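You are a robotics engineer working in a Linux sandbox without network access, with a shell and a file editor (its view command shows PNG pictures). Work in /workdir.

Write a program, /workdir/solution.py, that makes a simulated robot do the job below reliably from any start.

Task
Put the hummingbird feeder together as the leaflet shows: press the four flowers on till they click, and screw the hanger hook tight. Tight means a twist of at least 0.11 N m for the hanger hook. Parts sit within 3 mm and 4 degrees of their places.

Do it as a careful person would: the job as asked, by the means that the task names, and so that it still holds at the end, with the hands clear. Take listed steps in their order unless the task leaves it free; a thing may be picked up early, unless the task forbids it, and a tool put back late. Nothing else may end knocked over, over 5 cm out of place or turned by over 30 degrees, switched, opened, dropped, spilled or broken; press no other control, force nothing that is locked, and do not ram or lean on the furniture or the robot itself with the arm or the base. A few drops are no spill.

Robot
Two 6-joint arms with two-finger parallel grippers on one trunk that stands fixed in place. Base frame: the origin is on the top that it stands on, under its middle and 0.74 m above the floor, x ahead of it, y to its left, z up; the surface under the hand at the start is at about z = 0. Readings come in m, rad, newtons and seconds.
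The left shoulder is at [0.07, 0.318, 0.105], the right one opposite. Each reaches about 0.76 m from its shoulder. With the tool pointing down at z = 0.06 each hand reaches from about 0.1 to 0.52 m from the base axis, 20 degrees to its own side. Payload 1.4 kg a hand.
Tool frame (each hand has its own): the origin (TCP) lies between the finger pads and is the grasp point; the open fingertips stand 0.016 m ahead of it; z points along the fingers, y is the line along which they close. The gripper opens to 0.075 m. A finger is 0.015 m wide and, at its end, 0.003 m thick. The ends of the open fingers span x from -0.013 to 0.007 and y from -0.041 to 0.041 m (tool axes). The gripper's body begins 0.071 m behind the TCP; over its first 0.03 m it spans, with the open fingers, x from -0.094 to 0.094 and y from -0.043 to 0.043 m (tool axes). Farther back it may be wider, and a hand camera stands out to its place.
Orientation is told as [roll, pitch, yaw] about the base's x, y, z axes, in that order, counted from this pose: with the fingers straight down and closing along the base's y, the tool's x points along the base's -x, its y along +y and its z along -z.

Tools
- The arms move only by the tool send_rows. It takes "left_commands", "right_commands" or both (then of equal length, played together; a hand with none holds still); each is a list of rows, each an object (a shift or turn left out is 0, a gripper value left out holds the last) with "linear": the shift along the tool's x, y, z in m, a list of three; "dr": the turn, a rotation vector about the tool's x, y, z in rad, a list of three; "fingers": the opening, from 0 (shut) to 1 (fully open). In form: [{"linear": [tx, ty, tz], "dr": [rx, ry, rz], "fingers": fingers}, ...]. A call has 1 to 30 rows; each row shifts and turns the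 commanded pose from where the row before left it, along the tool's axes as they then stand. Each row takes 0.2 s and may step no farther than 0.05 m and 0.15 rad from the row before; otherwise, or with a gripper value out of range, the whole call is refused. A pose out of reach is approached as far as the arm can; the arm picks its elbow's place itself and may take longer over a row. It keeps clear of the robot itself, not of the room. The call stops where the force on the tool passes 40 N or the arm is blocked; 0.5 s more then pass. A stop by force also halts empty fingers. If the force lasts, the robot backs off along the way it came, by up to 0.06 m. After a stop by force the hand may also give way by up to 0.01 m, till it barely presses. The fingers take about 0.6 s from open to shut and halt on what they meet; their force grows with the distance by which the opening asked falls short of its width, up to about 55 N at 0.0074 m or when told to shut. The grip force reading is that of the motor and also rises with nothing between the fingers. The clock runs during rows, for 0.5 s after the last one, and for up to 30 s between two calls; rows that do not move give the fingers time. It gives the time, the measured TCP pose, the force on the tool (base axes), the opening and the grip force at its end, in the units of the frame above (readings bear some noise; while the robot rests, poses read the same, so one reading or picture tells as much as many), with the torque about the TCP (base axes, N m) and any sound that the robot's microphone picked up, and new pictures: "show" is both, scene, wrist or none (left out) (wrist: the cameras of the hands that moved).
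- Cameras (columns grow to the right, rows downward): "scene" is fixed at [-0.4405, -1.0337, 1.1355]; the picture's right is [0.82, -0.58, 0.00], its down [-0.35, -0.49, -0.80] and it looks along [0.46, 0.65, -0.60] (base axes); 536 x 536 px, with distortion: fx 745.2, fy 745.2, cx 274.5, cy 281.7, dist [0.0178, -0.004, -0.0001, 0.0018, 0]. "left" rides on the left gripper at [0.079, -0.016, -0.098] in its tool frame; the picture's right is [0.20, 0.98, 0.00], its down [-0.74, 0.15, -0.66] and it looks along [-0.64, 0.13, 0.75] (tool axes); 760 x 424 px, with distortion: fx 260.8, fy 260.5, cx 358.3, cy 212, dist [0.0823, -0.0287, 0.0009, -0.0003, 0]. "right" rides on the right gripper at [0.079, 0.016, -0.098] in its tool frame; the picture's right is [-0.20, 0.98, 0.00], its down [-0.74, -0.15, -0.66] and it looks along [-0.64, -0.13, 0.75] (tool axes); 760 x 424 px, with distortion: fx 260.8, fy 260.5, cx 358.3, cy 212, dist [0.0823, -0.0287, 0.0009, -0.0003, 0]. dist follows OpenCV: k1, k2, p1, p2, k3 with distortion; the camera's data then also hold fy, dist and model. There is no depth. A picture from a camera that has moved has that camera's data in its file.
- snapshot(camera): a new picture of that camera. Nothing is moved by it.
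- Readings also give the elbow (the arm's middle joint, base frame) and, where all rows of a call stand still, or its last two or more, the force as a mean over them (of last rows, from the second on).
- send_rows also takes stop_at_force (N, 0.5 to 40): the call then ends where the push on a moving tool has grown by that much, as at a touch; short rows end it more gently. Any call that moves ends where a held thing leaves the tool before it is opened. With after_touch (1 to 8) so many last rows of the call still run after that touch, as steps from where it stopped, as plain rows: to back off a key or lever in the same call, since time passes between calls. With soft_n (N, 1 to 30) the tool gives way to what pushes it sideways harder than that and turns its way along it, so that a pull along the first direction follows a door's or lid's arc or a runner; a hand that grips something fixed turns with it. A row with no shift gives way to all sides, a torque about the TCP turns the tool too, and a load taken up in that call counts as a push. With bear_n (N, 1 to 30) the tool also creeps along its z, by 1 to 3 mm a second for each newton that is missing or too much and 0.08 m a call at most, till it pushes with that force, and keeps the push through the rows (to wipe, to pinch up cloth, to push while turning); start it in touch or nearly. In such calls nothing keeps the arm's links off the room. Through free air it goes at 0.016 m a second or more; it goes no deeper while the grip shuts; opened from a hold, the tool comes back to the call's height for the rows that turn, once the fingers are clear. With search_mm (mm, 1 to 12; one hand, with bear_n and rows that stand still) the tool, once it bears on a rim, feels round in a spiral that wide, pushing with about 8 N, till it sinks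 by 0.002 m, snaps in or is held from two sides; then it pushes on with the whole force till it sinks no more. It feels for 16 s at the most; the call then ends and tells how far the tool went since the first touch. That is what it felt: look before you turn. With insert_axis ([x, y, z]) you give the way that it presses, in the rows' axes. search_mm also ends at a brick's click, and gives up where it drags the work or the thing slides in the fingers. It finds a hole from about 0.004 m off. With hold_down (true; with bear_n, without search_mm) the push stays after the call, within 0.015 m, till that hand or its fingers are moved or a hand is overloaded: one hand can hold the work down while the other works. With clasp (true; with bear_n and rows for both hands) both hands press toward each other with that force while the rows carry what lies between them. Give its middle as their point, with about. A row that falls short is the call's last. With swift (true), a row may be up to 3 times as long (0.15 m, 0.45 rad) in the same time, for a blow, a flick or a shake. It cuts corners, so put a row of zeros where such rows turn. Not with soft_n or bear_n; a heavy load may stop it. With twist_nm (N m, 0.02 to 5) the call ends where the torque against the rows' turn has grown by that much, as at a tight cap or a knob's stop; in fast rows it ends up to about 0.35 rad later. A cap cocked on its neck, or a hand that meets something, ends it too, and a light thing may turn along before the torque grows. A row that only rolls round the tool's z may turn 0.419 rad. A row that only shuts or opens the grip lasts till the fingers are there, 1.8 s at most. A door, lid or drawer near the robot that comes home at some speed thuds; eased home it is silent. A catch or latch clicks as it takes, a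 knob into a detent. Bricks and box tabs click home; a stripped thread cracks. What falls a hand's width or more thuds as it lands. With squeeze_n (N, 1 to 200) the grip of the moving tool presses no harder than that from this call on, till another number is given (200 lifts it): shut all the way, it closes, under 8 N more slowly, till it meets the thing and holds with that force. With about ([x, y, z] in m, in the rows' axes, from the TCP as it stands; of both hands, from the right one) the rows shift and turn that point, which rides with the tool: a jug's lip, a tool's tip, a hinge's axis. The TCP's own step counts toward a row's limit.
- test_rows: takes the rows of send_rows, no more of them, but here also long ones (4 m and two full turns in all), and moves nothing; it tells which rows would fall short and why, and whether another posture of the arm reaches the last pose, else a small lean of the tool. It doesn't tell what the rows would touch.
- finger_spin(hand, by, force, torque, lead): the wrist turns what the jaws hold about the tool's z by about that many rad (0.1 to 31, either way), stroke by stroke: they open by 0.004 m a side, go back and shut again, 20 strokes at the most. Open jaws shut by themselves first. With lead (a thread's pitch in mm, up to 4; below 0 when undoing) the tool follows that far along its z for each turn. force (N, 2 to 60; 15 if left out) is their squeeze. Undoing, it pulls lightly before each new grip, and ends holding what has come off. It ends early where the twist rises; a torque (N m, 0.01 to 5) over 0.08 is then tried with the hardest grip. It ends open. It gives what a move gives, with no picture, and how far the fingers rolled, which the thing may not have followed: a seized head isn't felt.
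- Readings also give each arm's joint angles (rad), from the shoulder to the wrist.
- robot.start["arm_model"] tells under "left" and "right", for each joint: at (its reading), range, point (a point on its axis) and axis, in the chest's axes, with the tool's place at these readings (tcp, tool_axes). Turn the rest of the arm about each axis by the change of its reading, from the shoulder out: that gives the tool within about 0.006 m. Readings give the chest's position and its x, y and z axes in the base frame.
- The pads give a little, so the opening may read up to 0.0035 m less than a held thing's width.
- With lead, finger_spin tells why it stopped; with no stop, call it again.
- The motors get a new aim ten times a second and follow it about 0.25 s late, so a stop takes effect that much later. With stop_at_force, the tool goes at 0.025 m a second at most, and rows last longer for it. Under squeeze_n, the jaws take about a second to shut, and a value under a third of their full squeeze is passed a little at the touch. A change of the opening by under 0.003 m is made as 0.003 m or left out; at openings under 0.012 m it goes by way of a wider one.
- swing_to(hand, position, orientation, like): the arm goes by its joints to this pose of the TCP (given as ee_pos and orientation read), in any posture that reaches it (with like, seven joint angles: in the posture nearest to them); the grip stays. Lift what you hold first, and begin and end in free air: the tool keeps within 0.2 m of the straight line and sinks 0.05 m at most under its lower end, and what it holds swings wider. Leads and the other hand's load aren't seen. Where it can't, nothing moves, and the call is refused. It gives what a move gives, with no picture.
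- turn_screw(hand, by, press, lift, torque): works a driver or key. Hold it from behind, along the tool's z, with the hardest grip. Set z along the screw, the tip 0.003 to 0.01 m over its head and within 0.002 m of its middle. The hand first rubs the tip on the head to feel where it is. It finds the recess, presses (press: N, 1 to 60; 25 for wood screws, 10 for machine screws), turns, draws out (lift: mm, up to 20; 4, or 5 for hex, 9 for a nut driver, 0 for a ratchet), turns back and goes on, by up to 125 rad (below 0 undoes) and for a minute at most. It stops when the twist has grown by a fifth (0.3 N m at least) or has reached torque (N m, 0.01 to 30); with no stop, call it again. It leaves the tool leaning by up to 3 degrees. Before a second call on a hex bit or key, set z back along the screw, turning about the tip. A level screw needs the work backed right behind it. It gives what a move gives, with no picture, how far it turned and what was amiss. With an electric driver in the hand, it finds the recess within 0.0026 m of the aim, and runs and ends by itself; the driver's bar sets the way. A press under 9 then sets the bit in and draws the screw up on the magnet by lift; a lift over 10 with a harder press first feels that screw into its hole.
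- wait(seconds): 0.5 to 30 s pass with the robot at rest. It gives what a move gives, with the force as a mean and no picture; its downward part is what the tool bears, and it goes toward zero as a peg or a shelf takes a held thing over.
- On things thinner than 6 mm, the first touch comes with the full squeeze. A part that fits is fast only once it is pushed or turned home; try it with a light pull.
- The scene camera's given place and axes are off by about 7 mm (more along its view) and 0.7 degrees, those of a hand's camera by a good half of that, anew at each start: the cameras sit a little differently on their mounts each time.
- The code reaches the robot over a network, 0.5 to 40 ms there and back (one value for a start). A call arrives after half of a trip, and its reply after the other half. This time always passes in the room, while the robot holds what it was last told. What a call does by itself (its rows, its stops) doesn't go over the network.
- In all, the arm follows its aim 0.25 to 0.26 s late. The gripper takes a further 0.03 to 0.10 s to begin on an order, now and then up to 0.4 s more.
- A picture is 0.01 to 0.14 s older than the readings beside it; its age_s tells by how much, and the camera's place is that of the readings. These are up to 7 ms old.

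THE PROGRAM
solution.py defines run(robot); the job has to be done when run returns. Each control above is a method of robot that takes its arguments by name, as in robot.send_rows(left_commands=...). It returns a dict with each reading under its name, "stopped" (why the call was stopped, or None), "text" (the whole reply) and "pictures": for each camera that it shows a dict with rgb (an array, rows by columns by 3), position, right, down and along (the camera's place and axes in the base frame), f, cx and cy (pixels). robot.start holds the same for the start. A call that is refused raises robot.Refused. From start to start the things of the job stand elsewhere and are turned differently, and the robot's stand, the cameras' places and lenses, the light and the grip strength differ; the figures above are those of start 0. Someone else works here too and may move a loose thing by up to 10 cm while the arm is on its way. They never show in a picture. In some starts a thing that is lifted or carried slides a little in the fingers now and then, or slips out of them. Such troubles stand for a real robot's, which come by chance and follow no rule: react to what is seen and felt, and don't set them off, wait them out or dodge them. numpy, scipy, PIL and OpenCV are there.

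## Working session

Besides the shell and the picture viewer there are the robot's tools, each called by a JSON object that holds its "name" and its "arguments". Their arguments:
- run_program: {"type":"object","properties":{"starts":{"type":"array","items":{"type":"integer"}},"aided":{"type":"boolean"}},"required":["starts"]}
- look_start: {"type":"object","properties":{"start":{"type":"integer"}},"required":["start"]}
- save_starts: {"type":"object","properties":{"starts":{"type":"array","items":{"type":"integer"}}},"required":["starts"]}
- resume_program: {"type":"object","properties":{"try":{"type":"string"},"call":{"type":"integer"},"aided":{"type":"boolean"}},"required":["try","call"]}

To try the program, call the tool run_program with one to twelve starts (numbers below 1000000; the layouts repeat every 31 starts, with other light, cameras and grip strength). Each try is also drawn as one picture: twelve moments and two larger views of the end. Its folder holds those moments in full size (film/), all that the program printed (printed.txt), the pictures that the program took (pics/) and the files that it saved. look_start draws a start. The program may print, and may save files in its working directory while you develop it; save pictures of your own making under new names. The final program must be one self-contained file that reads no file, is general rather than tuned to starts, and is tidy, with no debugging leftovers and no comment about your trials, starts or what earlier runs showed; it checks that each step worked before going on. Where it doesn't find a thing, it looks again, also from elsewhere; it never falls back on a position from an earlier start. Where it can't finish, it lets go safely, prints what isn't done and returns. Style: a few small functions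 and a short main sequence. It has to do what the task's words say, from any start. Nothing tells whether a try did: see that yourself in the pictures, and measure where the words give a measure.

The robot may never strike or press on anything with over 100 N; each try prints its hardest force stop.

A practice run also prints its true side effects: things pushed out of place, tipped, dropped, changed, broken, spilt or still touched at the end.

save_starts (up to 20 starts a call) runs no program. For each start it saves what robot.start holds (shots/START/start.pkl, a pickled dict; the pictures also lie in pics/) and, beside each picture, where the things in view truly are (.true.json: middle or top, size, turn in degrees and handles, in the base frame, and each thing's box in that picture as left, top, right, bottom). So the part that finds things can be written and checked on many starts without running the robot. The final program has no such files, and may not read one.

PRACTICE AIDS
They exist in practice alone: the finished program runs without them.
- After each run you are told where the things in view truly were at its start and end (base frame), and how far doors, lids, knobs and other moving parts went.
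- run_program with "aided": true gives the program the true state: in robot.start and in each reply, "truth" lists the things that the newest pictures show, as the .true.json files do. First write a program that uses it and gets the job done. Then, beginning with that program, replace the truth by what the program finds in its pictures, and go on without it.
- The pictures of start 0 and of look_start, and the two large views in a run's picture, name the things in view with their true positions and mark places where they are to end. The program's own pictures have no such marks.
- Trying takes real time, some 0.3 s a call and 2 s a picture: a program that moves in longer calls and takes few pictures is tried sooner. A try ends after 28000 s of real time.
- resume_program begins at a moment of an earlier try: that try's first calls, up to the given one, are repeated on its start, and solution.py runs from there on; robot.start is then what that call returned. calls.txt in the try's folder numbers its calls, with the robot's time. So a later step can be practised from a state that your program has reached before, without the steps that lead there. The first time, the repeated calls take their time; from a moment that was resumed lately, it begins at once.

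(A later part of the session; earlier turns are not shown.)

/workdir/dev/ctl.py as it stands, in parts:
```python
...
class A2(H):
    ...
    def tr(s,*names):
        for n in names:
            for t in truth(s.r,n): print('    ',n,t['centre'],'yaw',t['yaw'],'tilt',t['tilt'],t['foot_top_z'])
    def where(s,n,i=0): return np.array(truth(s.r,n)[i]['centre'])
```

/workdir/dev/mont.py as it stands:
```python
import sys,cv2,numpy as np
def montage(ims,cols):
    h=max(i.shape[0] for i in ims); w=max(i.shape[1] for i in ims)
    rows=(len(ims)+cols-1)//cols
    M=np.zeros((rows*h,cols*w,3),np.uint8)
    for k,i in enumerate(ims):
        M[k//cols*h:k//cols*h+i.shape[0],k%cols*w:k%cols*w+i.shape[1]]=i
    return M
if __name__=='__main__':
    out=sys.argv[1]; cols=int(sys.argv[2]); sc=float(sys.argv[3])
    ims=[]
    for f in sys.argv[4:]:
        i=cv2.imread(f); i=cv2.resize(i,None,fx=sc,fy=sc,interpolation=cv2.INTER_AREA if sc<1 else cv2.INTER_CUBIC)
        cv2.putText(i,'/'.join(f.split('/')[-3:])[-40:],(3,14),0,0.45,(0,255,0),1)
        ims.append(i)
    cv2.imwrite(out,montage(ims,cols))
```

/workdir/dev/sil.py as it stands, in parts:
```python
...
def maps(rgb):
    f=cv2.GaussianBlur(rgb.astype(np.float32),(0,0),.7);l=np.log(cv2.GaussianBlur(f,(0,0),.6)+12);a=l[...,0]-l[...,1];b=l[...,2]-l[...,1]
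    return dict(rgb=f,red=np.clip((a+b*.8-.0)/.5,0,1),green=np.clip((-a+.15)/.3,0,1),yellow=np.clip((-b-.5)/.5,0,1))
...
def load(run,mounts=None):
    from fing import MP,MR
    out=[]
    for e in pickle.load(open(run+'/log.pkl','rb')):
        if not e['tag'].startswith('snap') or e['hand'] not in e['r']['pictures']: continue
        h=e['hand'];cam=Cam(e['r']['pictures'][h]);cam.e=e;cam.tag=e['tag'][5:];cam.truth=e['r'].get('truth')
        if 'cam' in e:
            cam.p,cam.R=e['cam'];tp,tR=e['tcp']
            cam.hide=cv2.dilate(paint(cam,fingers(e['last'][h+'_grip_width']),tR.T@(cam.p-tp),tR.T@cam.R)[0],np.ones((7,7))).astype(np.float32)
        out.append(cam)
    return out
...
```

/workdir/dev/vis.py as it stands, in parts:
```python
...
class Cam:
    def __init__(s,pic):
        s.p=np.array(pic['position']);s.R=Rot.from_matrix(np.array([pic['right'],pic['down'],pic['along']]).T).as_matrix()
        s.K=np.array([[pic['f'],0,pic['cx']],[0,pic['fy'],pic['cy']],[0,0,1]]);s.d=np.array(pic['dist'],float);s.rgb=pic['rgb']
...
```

View /workdir/dev/a.png

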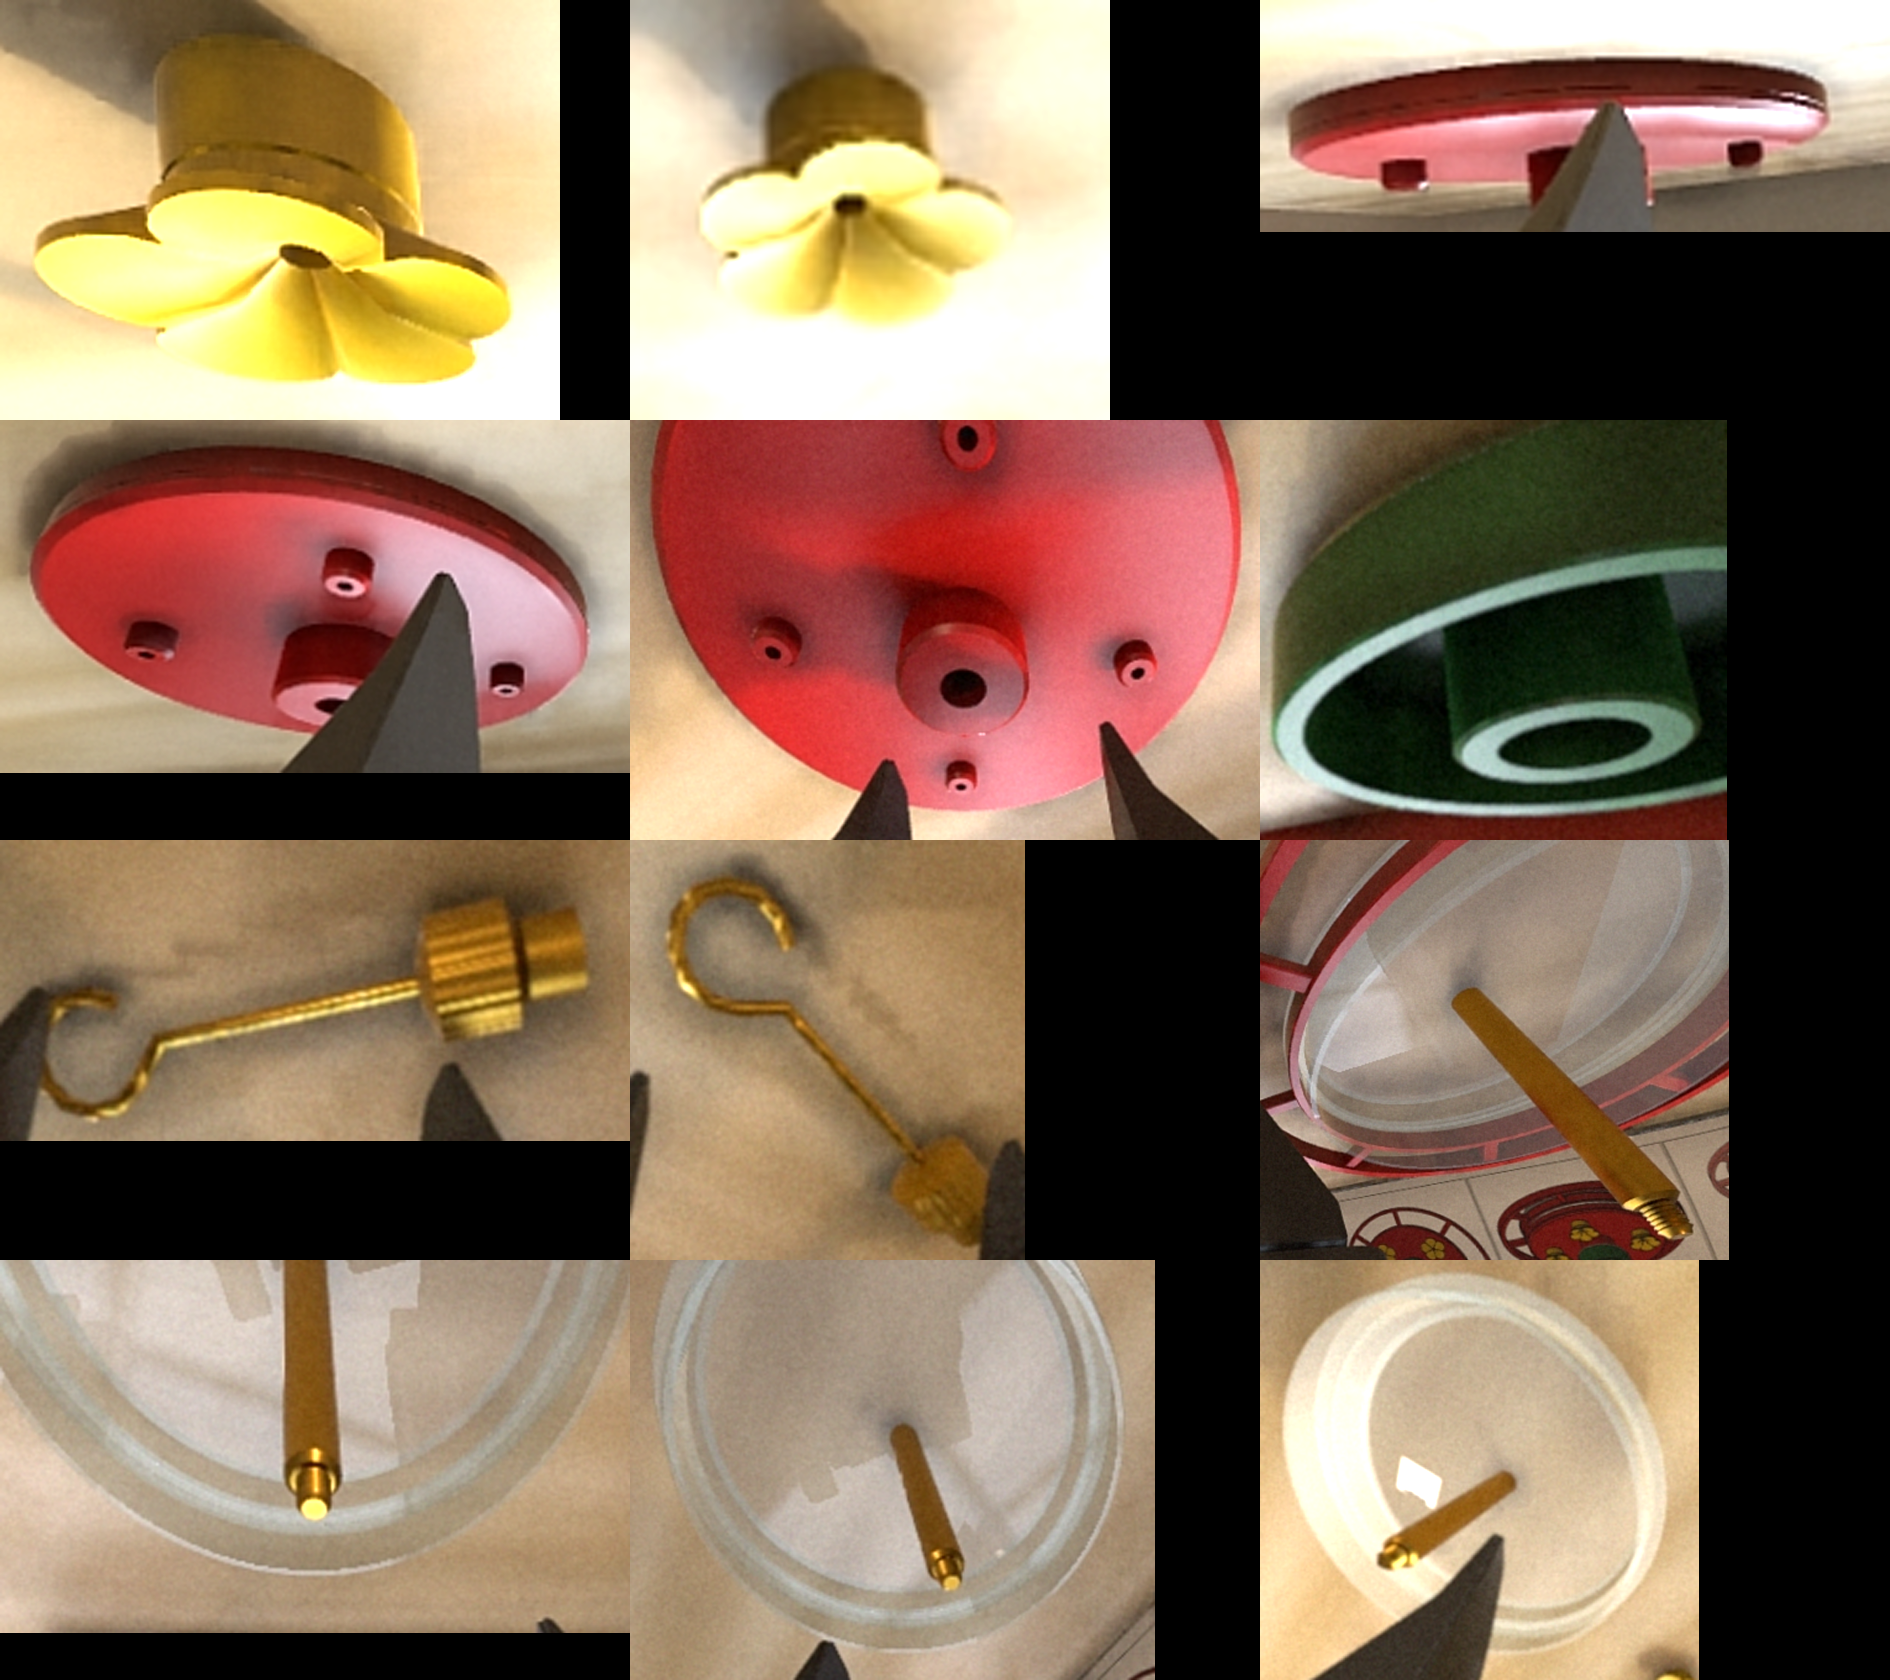

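```bash
mkdir -p /workdir/src; cd /workdir; cat > src/a_geo.py <<'E'
import cv2
import numpy as np
from scipy.optimize import least_squares
from scipy.spatial.transform import Rotation

norm, inv, rad = np.linalg.norm, np.linalg.inv, np.radians
UP = np.array([0., 0., 1.])
DOWN = np.diag([-1., 1., -1.])


# ---------------------------------------------------------------- poses (4 x 4 matrices)

def rot(vector):
    return cv2.Rodrigues(np.array(vector, float))[0]


def rotvec(matrix):
    return Rotation.from_matrix(matrix, assume_valid=True).as_rotvec()


def pose(place=(0, 0, 0), axes=np.eye(3)):
    result = np.eye(4)
    result[:3, :3], result[:3, 3] = axes, place
    return result


def moved(start, step):
    """The pose shifted by step[:3] and turned about its own origin by step[3:]."""
    return pose(start[:3, 3] + step[:3], rot(step[3:]) @ start[:3, :3])


def gap(start, end):
    """The step that takes one pose to the other."""
    return np.r_[end[:3, 3] - start[:3, 3], rotvec(end[:3, :3] @ start[:3, :3].T)]


def raised(start, height):
    return pose(height * UP) @ start


def apply(frame, points):
    return points @ frame[:3, :3].T + frame[:3, 3]


def heading(angle):
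    return np.array([np.cos(angle), np.sin(angle), 0])


def bearing(vector):
    return np.arctan2(vector[1], vector[0])


def wrap(angle, period=2 * np.pi):
    return (angle + period / 2) % period - period / 2


E
cat > src/c_view.py <<'E'
# ---------------------------------------------------------------- pictures

def sample(image, pixels):
    """Values at pixel places given as rows x columns x 2; NaN outside the picture."""
    return cv2.remap(image, pixels.astype(np.float32), None, cv2.INTER_LINEAR,
                     borderMode=cv2.BORDER_CONSTANT, borderValue=(np.nan,) * 4)


class Picture:
    """A hand camera's picture, with maps that tell how much each pixel has of a part's colour."""

    def __init__(self, data):
        self.focus, self.centre = np.array([data['f'], data['fy']]), np.array([data['cx'], data['cy']])
        self.lens = data['dist']
        self.rgb = cv2.GaussianBlur(data['rgb'].astype(np.float32), (0, 0), .7)
        log = np.log(cv2.GaussianBlur(self.rgb, (0, 0), .7) + 12)
        red, blue = log[..., 0] - log[..., 1], log[..., 2] - log[..., 1]
        self.maps = dict(red=red + .8 * blue, green=-red, yellow=-blue, pale=2 * (blue - red), dark=-log[..., 0])

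    def project(self, points):
        """Pixels of points given in the camera's frame."""
        flat = points[..., :2] / np.maximum(points[..., 2:], 1e-3)
        x, y = flat[..., 0], flat[..., 1]
        r2 = np.minimum(x * x + y * y, 3)
        k1, k2, p1, p2 = self.lens[:4]
        skew = np.stack([2 * p1 * x * y + p2 * (r2 + 2 * x * x), p1 * (r2 + 2 * y * y) + 2 * p2 * x * y], -1)
        return (flat * (1 + k1 * r2 + k2 * r2 * r2)[..., None] + skew) * self.focus + self.centre

    def paint(self, pieces, frame):
        """The mask of convex pieces that stand at a pose in the camera's frame, and their edges."""
        mask, edges, first = np.zeros(self.rgb.shape[:2], np.uint8), [np.zeros((0, 2), int)], 0
        points = apply(frame, np.concatenate(pieces))
        pixels = self.project(points).astype(np.float32)
        for piece in pieces:
            ahead = first + np.flatnonzero(points[first:first + len(piece), 2] > .01)
            first += len(piece)
            if len(ahead) > 2:
                hull = ahead[cv2.convexHull(pixels[ahead], returnPoints=False)[:, 0]]
                cv2.fillConvexPoly(mask, np.round(pixels[hull] * 16).astype(np.int32), 1, 8, 4)
                edges.append(np.c_[hull, np.roll(hull, -1)])
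        return mask.astype(np.float32), np.concatenate(edges), pixels

    def outline(self, pieces, frame, hidden):
        """Points along the visible outline of the pieces, their pixels and outward normals."""
        mask, edges, pixels = self.paint(pieces, frame)
        along = pixels[edges[:, 1]] - pixels[edges[:, 0]]
        length = np.clip(norm(along, axis=1), 1e-6, 500)
        ends = np.r_[0, np.cumsum(length)]
        at = np.arange(1, ends[-1], 2 + ends[-1] / 5000)
        k = np.searchsorted(ends, at) - 1
        share = ((at - ends[k]) / length[k])[:, None]
        corners = np.concatenate(pieces)
        points = corners[edges[k, 0]] * (1 - share) + corners[edges[k, 1]] * share
        pixels, normals = self.project(apply(frame, points)), along[k, ::-1] * [1, -1] / length[k, None]
        if not len(k):
            return points, pixels, normals
        outside = sample(mask + hidden, pixels[:, None] + np.array([[1.7], [3]]) * normals[:, None])
        seen = (outside < .5).all(1) & (sample(hidden, pixels[:, None])[:, 0] < .5)
        self.dev = edges[k][seen], share[seen]  # DEV
        return points[seen], pixels[seen], normals[seen]

    def edges(self, colour, pixels, normals, reach):
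        """How far along each normal the colour ends; NaN where it does not end within reach."""
        steps = np.arange(-reach - 1.5, reach + 1.6, .5)
        lines = pixels[:, None] + steps[:, None] * normals[:, None]
        beside = normals[:, None, ::-1] * [1, -1]
        level = sum(sample(self.maps[colour], lines + side * beside) for side in (-1, 0, 1)) / 3
        fall = np.nan_to_num(level[:, :-4] - level[:, 4:])
        found = fall.max(1) > .07
        if reach > 2:
            fall = np.sqrt(np.maximum(fall, 0)) * np.exp(-(steps[2:-2] / reach) ** 2 / 3)
        else:
            rgb = np.nan_to_num(sum(sample(self.rgb, lines + side * beside) for side in (-1, 0, 1)))
            level = (rgb * (rgb[:, :1] - rgb[:, -1:])).sum(2)
            fall = level[:, :-4] - level[:, 4:]
        k = fall[:, 1:-1].argmax(1) + 1
        before, peak, after = (fall[np.arange(len(k)), k + i] for i in (-1, 0, 1))
        fine = np.clip((before - after) / np.minimum(before - 2 * peak + after, -1e-9), -2, 2) / 4
        return np.where(found, steps[2:-2][k] + fine, np.nan)

    def match(self, shape, frame, hidden, reach):
        """For a shape's outline: the points, how far off the edges lie, and how a step moves them."""
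        rows = []
        for colour, pieces in shape:
            points, pixels, normals = self.outline(pieces, frame, hidden)
            if len(points):
                arms = points @ frame[:3, :3].T
                nudged = self.project((arms + frame[:3, 3])[:, None] + 1e-5 * np.eye(3))
                slope = ((nudged - pixels[:, None]) * normals[:, None]).sum(2) / 1e-5
                rows.append(np.c_[self.edges(colour, pixels, normals, reach), slope, np.cross(arms, slope), pixels])
        rows = np.concatenate(rows + [np.zeros((0, 9))])
        self.dev_rows = rows  # DEV
        return rows[:, 0], rows[:, 1:7]

    def fit(self, shape, guess, doubt, hidden, reaches=(10, 7, 4, 3, 2, 2)):
        """Fit a shape's pose in the camera's frame; doubt is the covariance of the guess.

        Returns the pose, the share of the outline that lies on edges, and what the picture
        tells of the pose as an information matrix.
        """
        frame, prior = guess, inv(doubt)
        for reach in reaches:
            off, slope = self.match(shape, frame, hidden, reach)
            total, found = len(off), np.isfinite(off)
            if found.sum() < 12:
                return guess, 0, np.zeros((6, 6))
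            off, slope, step, drift = off[found], slope[found], np.zeros(6), gap(guess, frame)
            for scale in reach * np.array([1, .6, .4, .3, .25, .25]):
                weight = 1 / (1 + ((off - slope @ step) / scale) ** 2) / (scale ** 2 * (2 + total / 40))
                information = slope.T @ (weight[:, None] * slope)
                step = np.linalg.solve(information + prior, slope.T @ (weight * off) - prior @ drift)
            frame = moved(frame, step)
        return frame, (np.abs(off - slope @ step) < 1).sum() / max(total, 40), information


E
cat > dev/shapes.py <<'E'
import sys,pickle;sys.path.insert(0,'/workdir/dev')
exec(open('/workdir/src/a_geo.py').read());exec(open('/workdir/src/c_view.py').read())
from mont import montage
np.set_printoptions(precision=4,suppress=True,linewidth=200)
def lathe(*profile,at=(0,0),n=32):
    a=np.arange(n)*2*np.pi/n
    return np.concatenate([np.c_[at[0]+r*np.cos(a),at[1]+r*np.sin(a),np.full(n,z)] for r,z in profile])/1000
def band(r0,r1,z0,z1,n=64):
    c=lathe((r0,z0),(r1,z0),(r0,z1),(r1,z1),n=n).reshape(4,n,3)
    return [np.r_[c[:,i-1],c[:,i]] for i in range(n)]
def box(xs,ys,zs): return np.array([[x,y,z] for x in xs for y in ys for z in zs])/1000
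def around(piece,n): return [piece@rot(UP*2*np.pi*k/n).T for k in range(n)]
def fingers(w):
    pad=[[.0064,0,.016],[-.0054,0,.016],[.0064,.0025,.016],[-.0054,.0025,.016],[.0065,.0074,-.011],[.0065,0,-.011],[-.03,0,-.011],[-.03,.0074,-.011]]
    root=pad[4:]+[[.0067,.026,-.055],[.0067,.003,-.055],[-.07,.003,-.055],[-.07,.026,-.055]]
    return [(np.array(x)+[0,w/2,0])*[1,s,1] for x in(pad,root) for s in(1,-1)]+[box((7,-80),(-75,75),(-50,-90))]
def ring(ri=68.4,ri1=71.5,zi=11,ro0=92,zo0=0,zo=8,sw=2.5,zs0=0,zs=6):
    return [('red',band(ro0,98,zo0,zo)+band(ri,ri1,0,zi)+around(box((70,94),(-sw,sw),(zs0,zs)),8))]
def cover(h1=7,r2=70,h2=9,h3=14,rh=16,hh=29,rhole=5.5,pr=47,rp=5,hp=17,ph=1.8):
    return [('red',[lathe((72,0),(72,h1),(r2,h2),(16,h3),n=64),lathe((rh,10),(rh,hh-1),(rh-1,hh))]+around(lathe((rp,8),(rp,hp),at=(pr,0),n=16),4)),('dark',[lathe((rhole,hh))]+around(lathe((ph,hp),at=(pr,0),n=16),4))]
def dish(rb=62,rw=66,zl=15,rr=67.5,zr=32,z0=3,rod=5,zs=86,rt=3):
    return [('pale',[lathe((rb,0),(rw,15),n=64),lathe((72.5,zl),(72.5,18),n=64),lathe((rr,18),(rr,zr),n=64)]),('yellow',[lathe((rod,z0),(rod,zs)),lathe((rt,80),(rt,95),(rt-1,96))])]
def moat(r0=25,r1=25.5,h=26): return [('green',[lathe((r0,0),(r1,h),n=48)])]
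def flower(rs=9,pc=9,pa=6,pb=6,top=16,slope=.3,th=1.3,hz=12,hr=1.5):
    a=np.arange(20)*np.pi/10;x=pc+pa*np.cos(a)
    petal=np.concatenate([np.c_[x,pb*np.sin(a),top+slope*(x-pc-pa)-t] for t in(0,th)])/1000
    return [('yellow',[lathe((rs,0),(rs,12))]+around(petal,5)),('dark',[lathe((hr,hz),n=16)])]
def wire(a,b,r):
    ball=Rotation.create_group('I').apply([0,0,r])[:30]
    return np.r_[ball+a,ball+b]/1000
def hook(rs=8,l1=11,rn=12.5,l2=29,rw=1.75,lz=101.5,lr=13.7,l3=85,a0=-.7,a1=4.0):
    a=np.linspace(a0,a1,10);pts=[[0,0,25],[0,0,l3]]+[[lr*np.cos(t),0,lz+lr*np.sin(t)] for t in a]
    return [('yellow',[lathe((rs,0),(rs,15)),lathe((rn,l1),(rn,l2))]+[wire(np.array(p),np.array(q),rw) for p,q in zip(pts,pts[1:])])]
MP={'left':np.array([.0787,-.0162,-.0974]),'right':np.array([.0787,.0162,-.0974])}
MR={'left':rot([-0.5995,-0.488,1.3035]),'right':rot([-0.5149,-0.6325,1.6897])}
def load(run):
    out=[]
    for e in pickle.load(open(run+'/log.pkl','rb')):
        if not e['tag'].startswith('snap') or e['hand'] not in e['r']['pictures']: continue
        h=e['hand'];d=e['r']['pictures'][h];c=Picture(d);c.raw=d['rgb'];c.truth=e['r'].get('truth');m=pose(MP[h],MR[h])
        c.eye=pose(d['position'],Rotation.from_matrix(np.array([d['right'],d['down'],d['along']]).T).as_matrix());k=25
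        if 'cam' in e: c.eye=pose(*e['cam']);m=inv(pose(*e['tcp']))@c.eye;k=7
        c.hid=cv2.dilate(c.paint(fingers(e['last'][h+'_grip_width']),inv(m))[0],np.ones((k,k)))
        out.append(c)
    return out
def draw(c,W=470,Hh=330):
    R=c.dev_rows;uv=R[:,7:];b=np.array([*np.maximum(uv.min(0)-8,0),*(uv.max(0)+8)]).astype(int)
    im=c.raw[b[1]:b[3],b[0]:b[2],::-1];k=min(W/im.shape[1],Hh/im.shape[0]);im=cv2.resize(im,None,fx=k,fy=k,interpolation=cv2.INTER_CUBIC)
    for q,o in zip(uv,R[:,0]): cv2.circle(im,tuple(np.round((q-b[:2])*k+(k-1)/2).astype(int)),1,(0,255,0) if abs(o)<.6 else (255,0,0),-1)
    return im
def locate(c,shape,T,yaws,span=.12):
    "coarse search over camera turn, then fit"
    best=None;F0=inv(c.eye)@T;D=np.diag(np.r_[[.02]*3,[.06]*3]**2)
    for yaw in yaws:
        F=F0@pose(axes=rot(UP*yaw));col,pieces=shape[-1] if shape[0][0]=='pale' else shape[0]
        mask=c.paint(pieces,F)[0];ker=mask-cv2.GaussianBlur(mask,(0,0),6);P=int(span*300)
        M=np.clip(c.maps[col]-np.median(c.maps[col]),0,.6);ys,xs=np.nonzero(np.abs(ker)>.01)
        if not len(ys): continue
        y0,y1,x0,x1=ys.min(),ys.max()+1,xs.min(),xs.max()+1
        S=cv2.matchTemplate(np.pad(M,P)[y0:y1+2*P,x0:x1+2*P],ker[y0:y1,x0:x1],cv2.TM_CCORR);j,i=np.unravel_index(S.argmax(),S.shape)
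        F=pose(np.r_[(i-P)/260*F[2,3],(j-P)/260*F[2,3],0])@F
        o=c.fit(shape,F,D,c.hid,(14,10,7,4,3,2,2))
        if best is None or o[1]>best[1]: best=o
    return best
def refine(fn,free,views,frames,sd=1.5,ws=(4,3,2,2,2,2),init={}):
    import inspect
    d={k:v.default for k,v in inspect.signature(fn).parameters.items()};d.update(init);d0=dict(d);n=len(free);F0=list(frames)
    sds=np.array([.2 if k in('slope','a0','a1') else sd for k in free])
    for w in ws:
        S=fn(**d);dS=[fn(**{**d,k:d[k]+.01}) for k in free];A=[];b=[]
        for v,(c,F) in enumerate(zip(views,frames)):
            for li,(col,pieces) in enumerate(S):
                X,u,nn=c.outline(pieces,F,c.hid)
                if not len(X): continue
                E,t=c.dev;off=c.edges(col,u,nn,w);arms=X@F[:3,:3].T
                g=((c.project((arms+F[:3,3])[:,None]+1e-5*np.eye(3))-u[:,None])*nn[:,None]).sum(2)/1e-5
                J=np.zeros((len(X),n+6*len(views)));J[:,n+6*v:n+6*v+6]=np.c_[g,np.cross(arms,g)]
                for j,s in enumerate(dS):
                    P=np.concatenate(s[li][1]);J[:,j]=(((P[E[:,0]]*(1-t)+P[E[:,1]]*t-X)@F[:3,:3].T)*g).sum(1)/.01
                ok=np.isfinite(off);A.append(J[ok]);b.append(off[ok])
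        A=np.concatenate(A);b=np.concatenate(b);pr=np.r_[1/sds**2,np.tile(1/np.r_[[.02]*3,[.05]*3]**2,len(views))];dr=np.r_[[d[k]-d0[k] for k in free],np.ravel([gap(a,f) for a,f in zip(F0,frames)])];x=np.zeros(A.shape[1])
        for sc in w*np.array([1,.6,.4,.3,.25,.25]):
            W=1/(1+((b-A@x)/sc)**2)/sc**2/4;Hs=A.T@(W[:,None]*A)+np.diag(pr);x=np.linalg.solve(Hs,A.T@(W*b)-pr*dr)
        for j,k in enumerate(free): d[k]+=x[j]
        frames=[moved(F,x[n+6*v:n+6*v+6]) for v,F in enumerate(frames)]
    print('med',np.median(np.abs(b-A@x)).round(3),', '.join(f'{k}={d[k]:.2f}±{s:.2f}' for k,s in zip(free,np.sqrt(np.diag(inv(Hs))))))
    ims=[]
    for c,F in zip(views,frames):
        o=c.fit(fn(**d),F,np.eye(6)*1e-4,c.hid,(2,));ims.append(draw(c));Wd=c.eye@F;print('  share %.2f'%o[1],Wd[:3,3],np.degrees(Wd[:2,2]).round(1),'yaw %.0f'%np.degrees(bearing(Wd[:,0])))
    return d,frames,ims
def tpose(c,name,i=0):
    t=[t for t in c.truth if t['name']==name][i];return pose([*t['centre'][:2],t['foot_top_z'][0]],rot(UP*rad(t['yaw'])))
E
cat > dev/s1.py <<'E'
from shapes import *
A=load('runs/004_start1');B=load('runs/007_start29')
ims=[]
V=[B[0],B[3],B[4],B[5],A[0],A[1],A[2],A[10]]
F=[locate(c,ring(),tpose(c,'perch ring'),[0])[0] for c in V]
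ims+=refine(ring,'ri ri1 zi ro0 zo0 zo sw zs0 zs'.split(),V,F)[2]
V=[B[0],B[10],B[11],B[12],B[13],A[14],A[15],A[16]]
F=[locate(c,cover(),tpose(c,'feeder cover'),[0,.2,-.2,.4,-.4,.6,-.6,.8])[0] for c in V]
ims+=refine(cover,'h1 r2 h2 h3 rh hh rhole pr rp hp ph'.split(),V,F)[2]
cv2.imwrite('dev/a.png',montage(ims,4))
E
time python dev/s1.py
```

```text
Traceback (most recent call last):
  File "/workdir/dev/s1.py", line 5, in <module>
    F=[locate(c,ring(),tpose(c,'perch ring'),[0])[0] for c in V]
       ~~~~~~^^^^^^^^^^^^^^^^^^^^^^^^^^^^^^^^^^^^
  File "/workdir/dev/shapes.py", line 62, in locate
    o=c.fit(shape,F,D,c.hid,(14,10,7,4,3,2,2))
  File "<string>", line 107, in fit
  File "<string>", line 34, in gap
  File "<string>", line 18, in rotvec
  File "scipy/spatial/transform/_rotation.pyx", line 1014, in scipy.spatial.transform._rotation.Rotation.from_matrix
TypeError: from_matrix() got an unexpected keyword argument 'assume_valid'

real	0m1.162s
user	0m0.735s
sys	0m0.499s
```

View /workdir/dev/a.png

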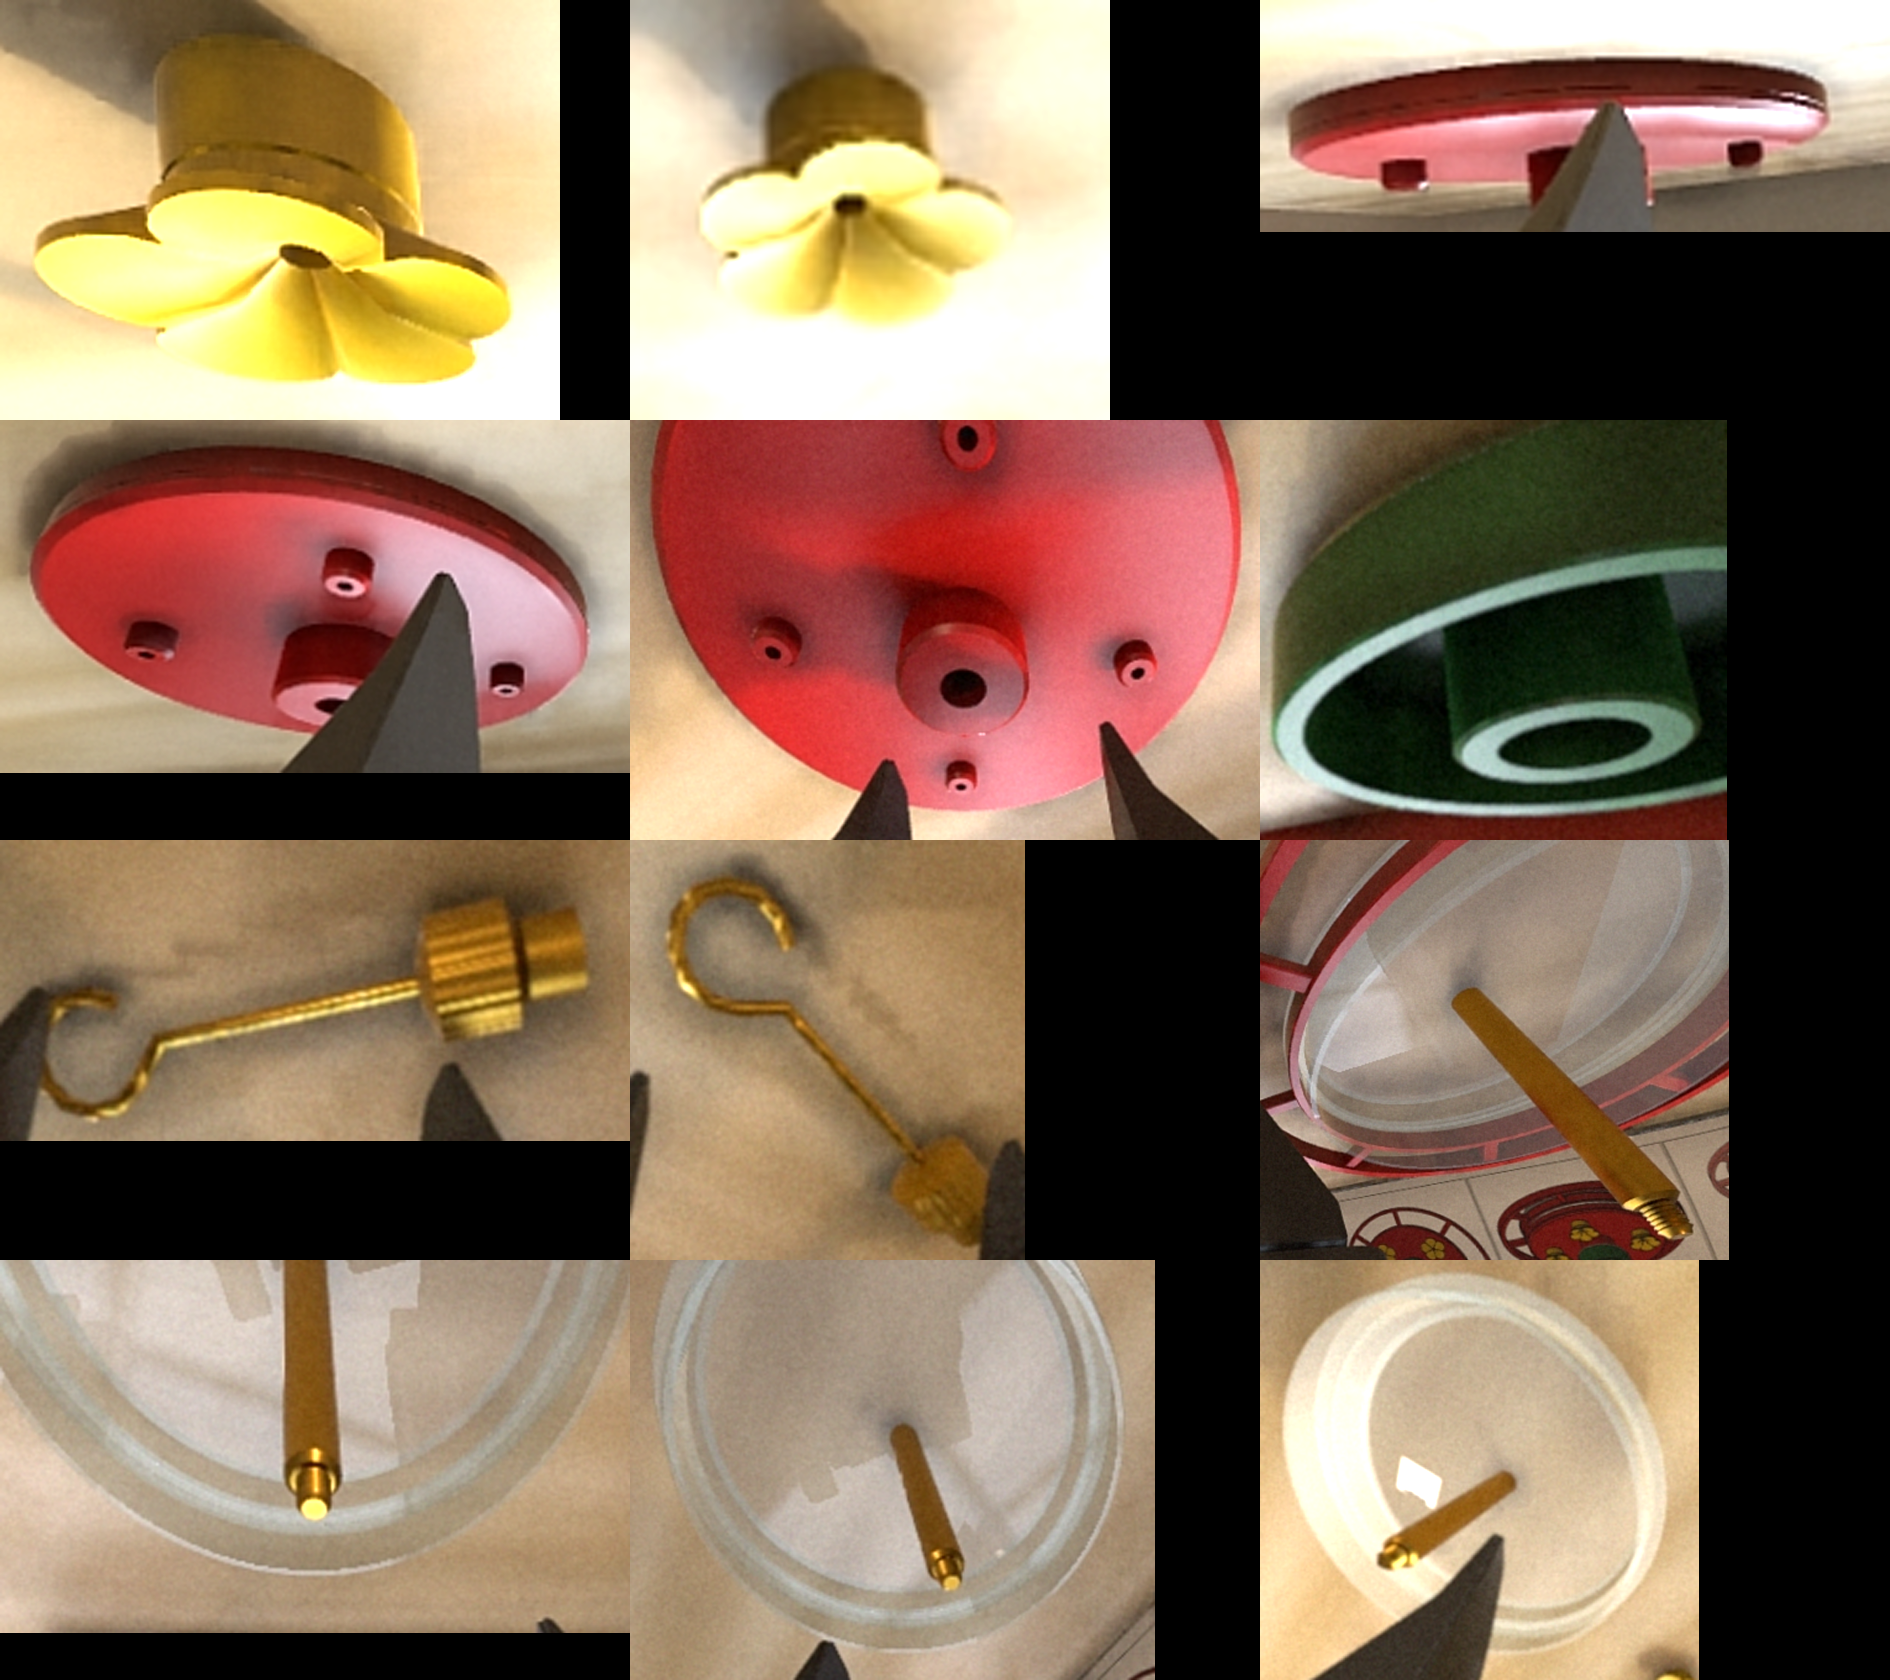

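```bash
cd /workdir; sed -i 's/, assume_valid=True//' src/a_geo.py; time python dev/s1.py
```

```text
med 0.244 ri=68.17±0.04, ri1=71.93±0.04, zi=9.81±0.09, ro0=93.13±0.05, zo0=-0.50±0.09, zo=9.98±0.08, sw=2.91±0.07, zs0=1.97±0.20, zs=7.87±0.18
  share 0.93 [ 0.3067  0.0002 -0.0034] [0.4 0.1] yaw -87
  share 0.88 [ 0.3064  0.0021 -0.0021] [0.3 0.1] yaw -88
  share 0.94 [ 0.3063  0.0015 -0.0035] [0.4 0.1] yaw -88
  share 0.88 [ 0.3062  0.0011 -0.0037] [0.2 0.1] yaw -87
  share 0.86 [0.3764 0.2282 0.0014] [-2.5 -0.2] yaw -91
  share 0.89 [0.3741 0.228  0.0008] [-2.4 -0.2] yaw -91
  share 0.71 [0.3718 0.2273 0.0079] [-2.1 -0.5] yaw -90
  share 0.88 [0.3697 0.2153 0.0006] [-1.1  1.5] yaw -91
med 0.117 h1=8.19±0.38, r2=70.32±0.50, h2=9.99±0.62, h3=14.00±1.50, rh=16.00±1.50, hh=28.35±0.30, rhole=5.75±0.06, pr=47.62±0.10, rp=4.85±0.58, hp=17.78±0.32, ph=1.76±0.05
  share 0.92 [ 0.4019 -0.4679 -0.0029] [0. 0.] yaw 47
  share 0.95 [ 0.4014 -0.4673 -0.0026] [0.2 0.1] yaw 47
  share 0.99 [ 0.4    -0.4709 -0.0029] [0.5 0.4] yaw 47
  share 0.98 [ 0.3995 -0.4711 -0.0047] [0.6 0.5] yaw 48
  share 1.00 [ 0.3812 -0.4559 -0.0034] [0.4 0.5] yaw 54
  share 0.84 [ 0.4696 -0.318  -0.0021] [ 2.1 -3. ] yaw 148
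  share 0.94 [ 0.4707 -0.3661 -0.0047] [-0.6 -2. ] yaw 145
  share 0.80 [ 0.4721 -0.367  -0.0036] [-0.6 -2.8] yaw 153
real	0m3.509s
user	0m3.910s
sys	0m0.387s
```

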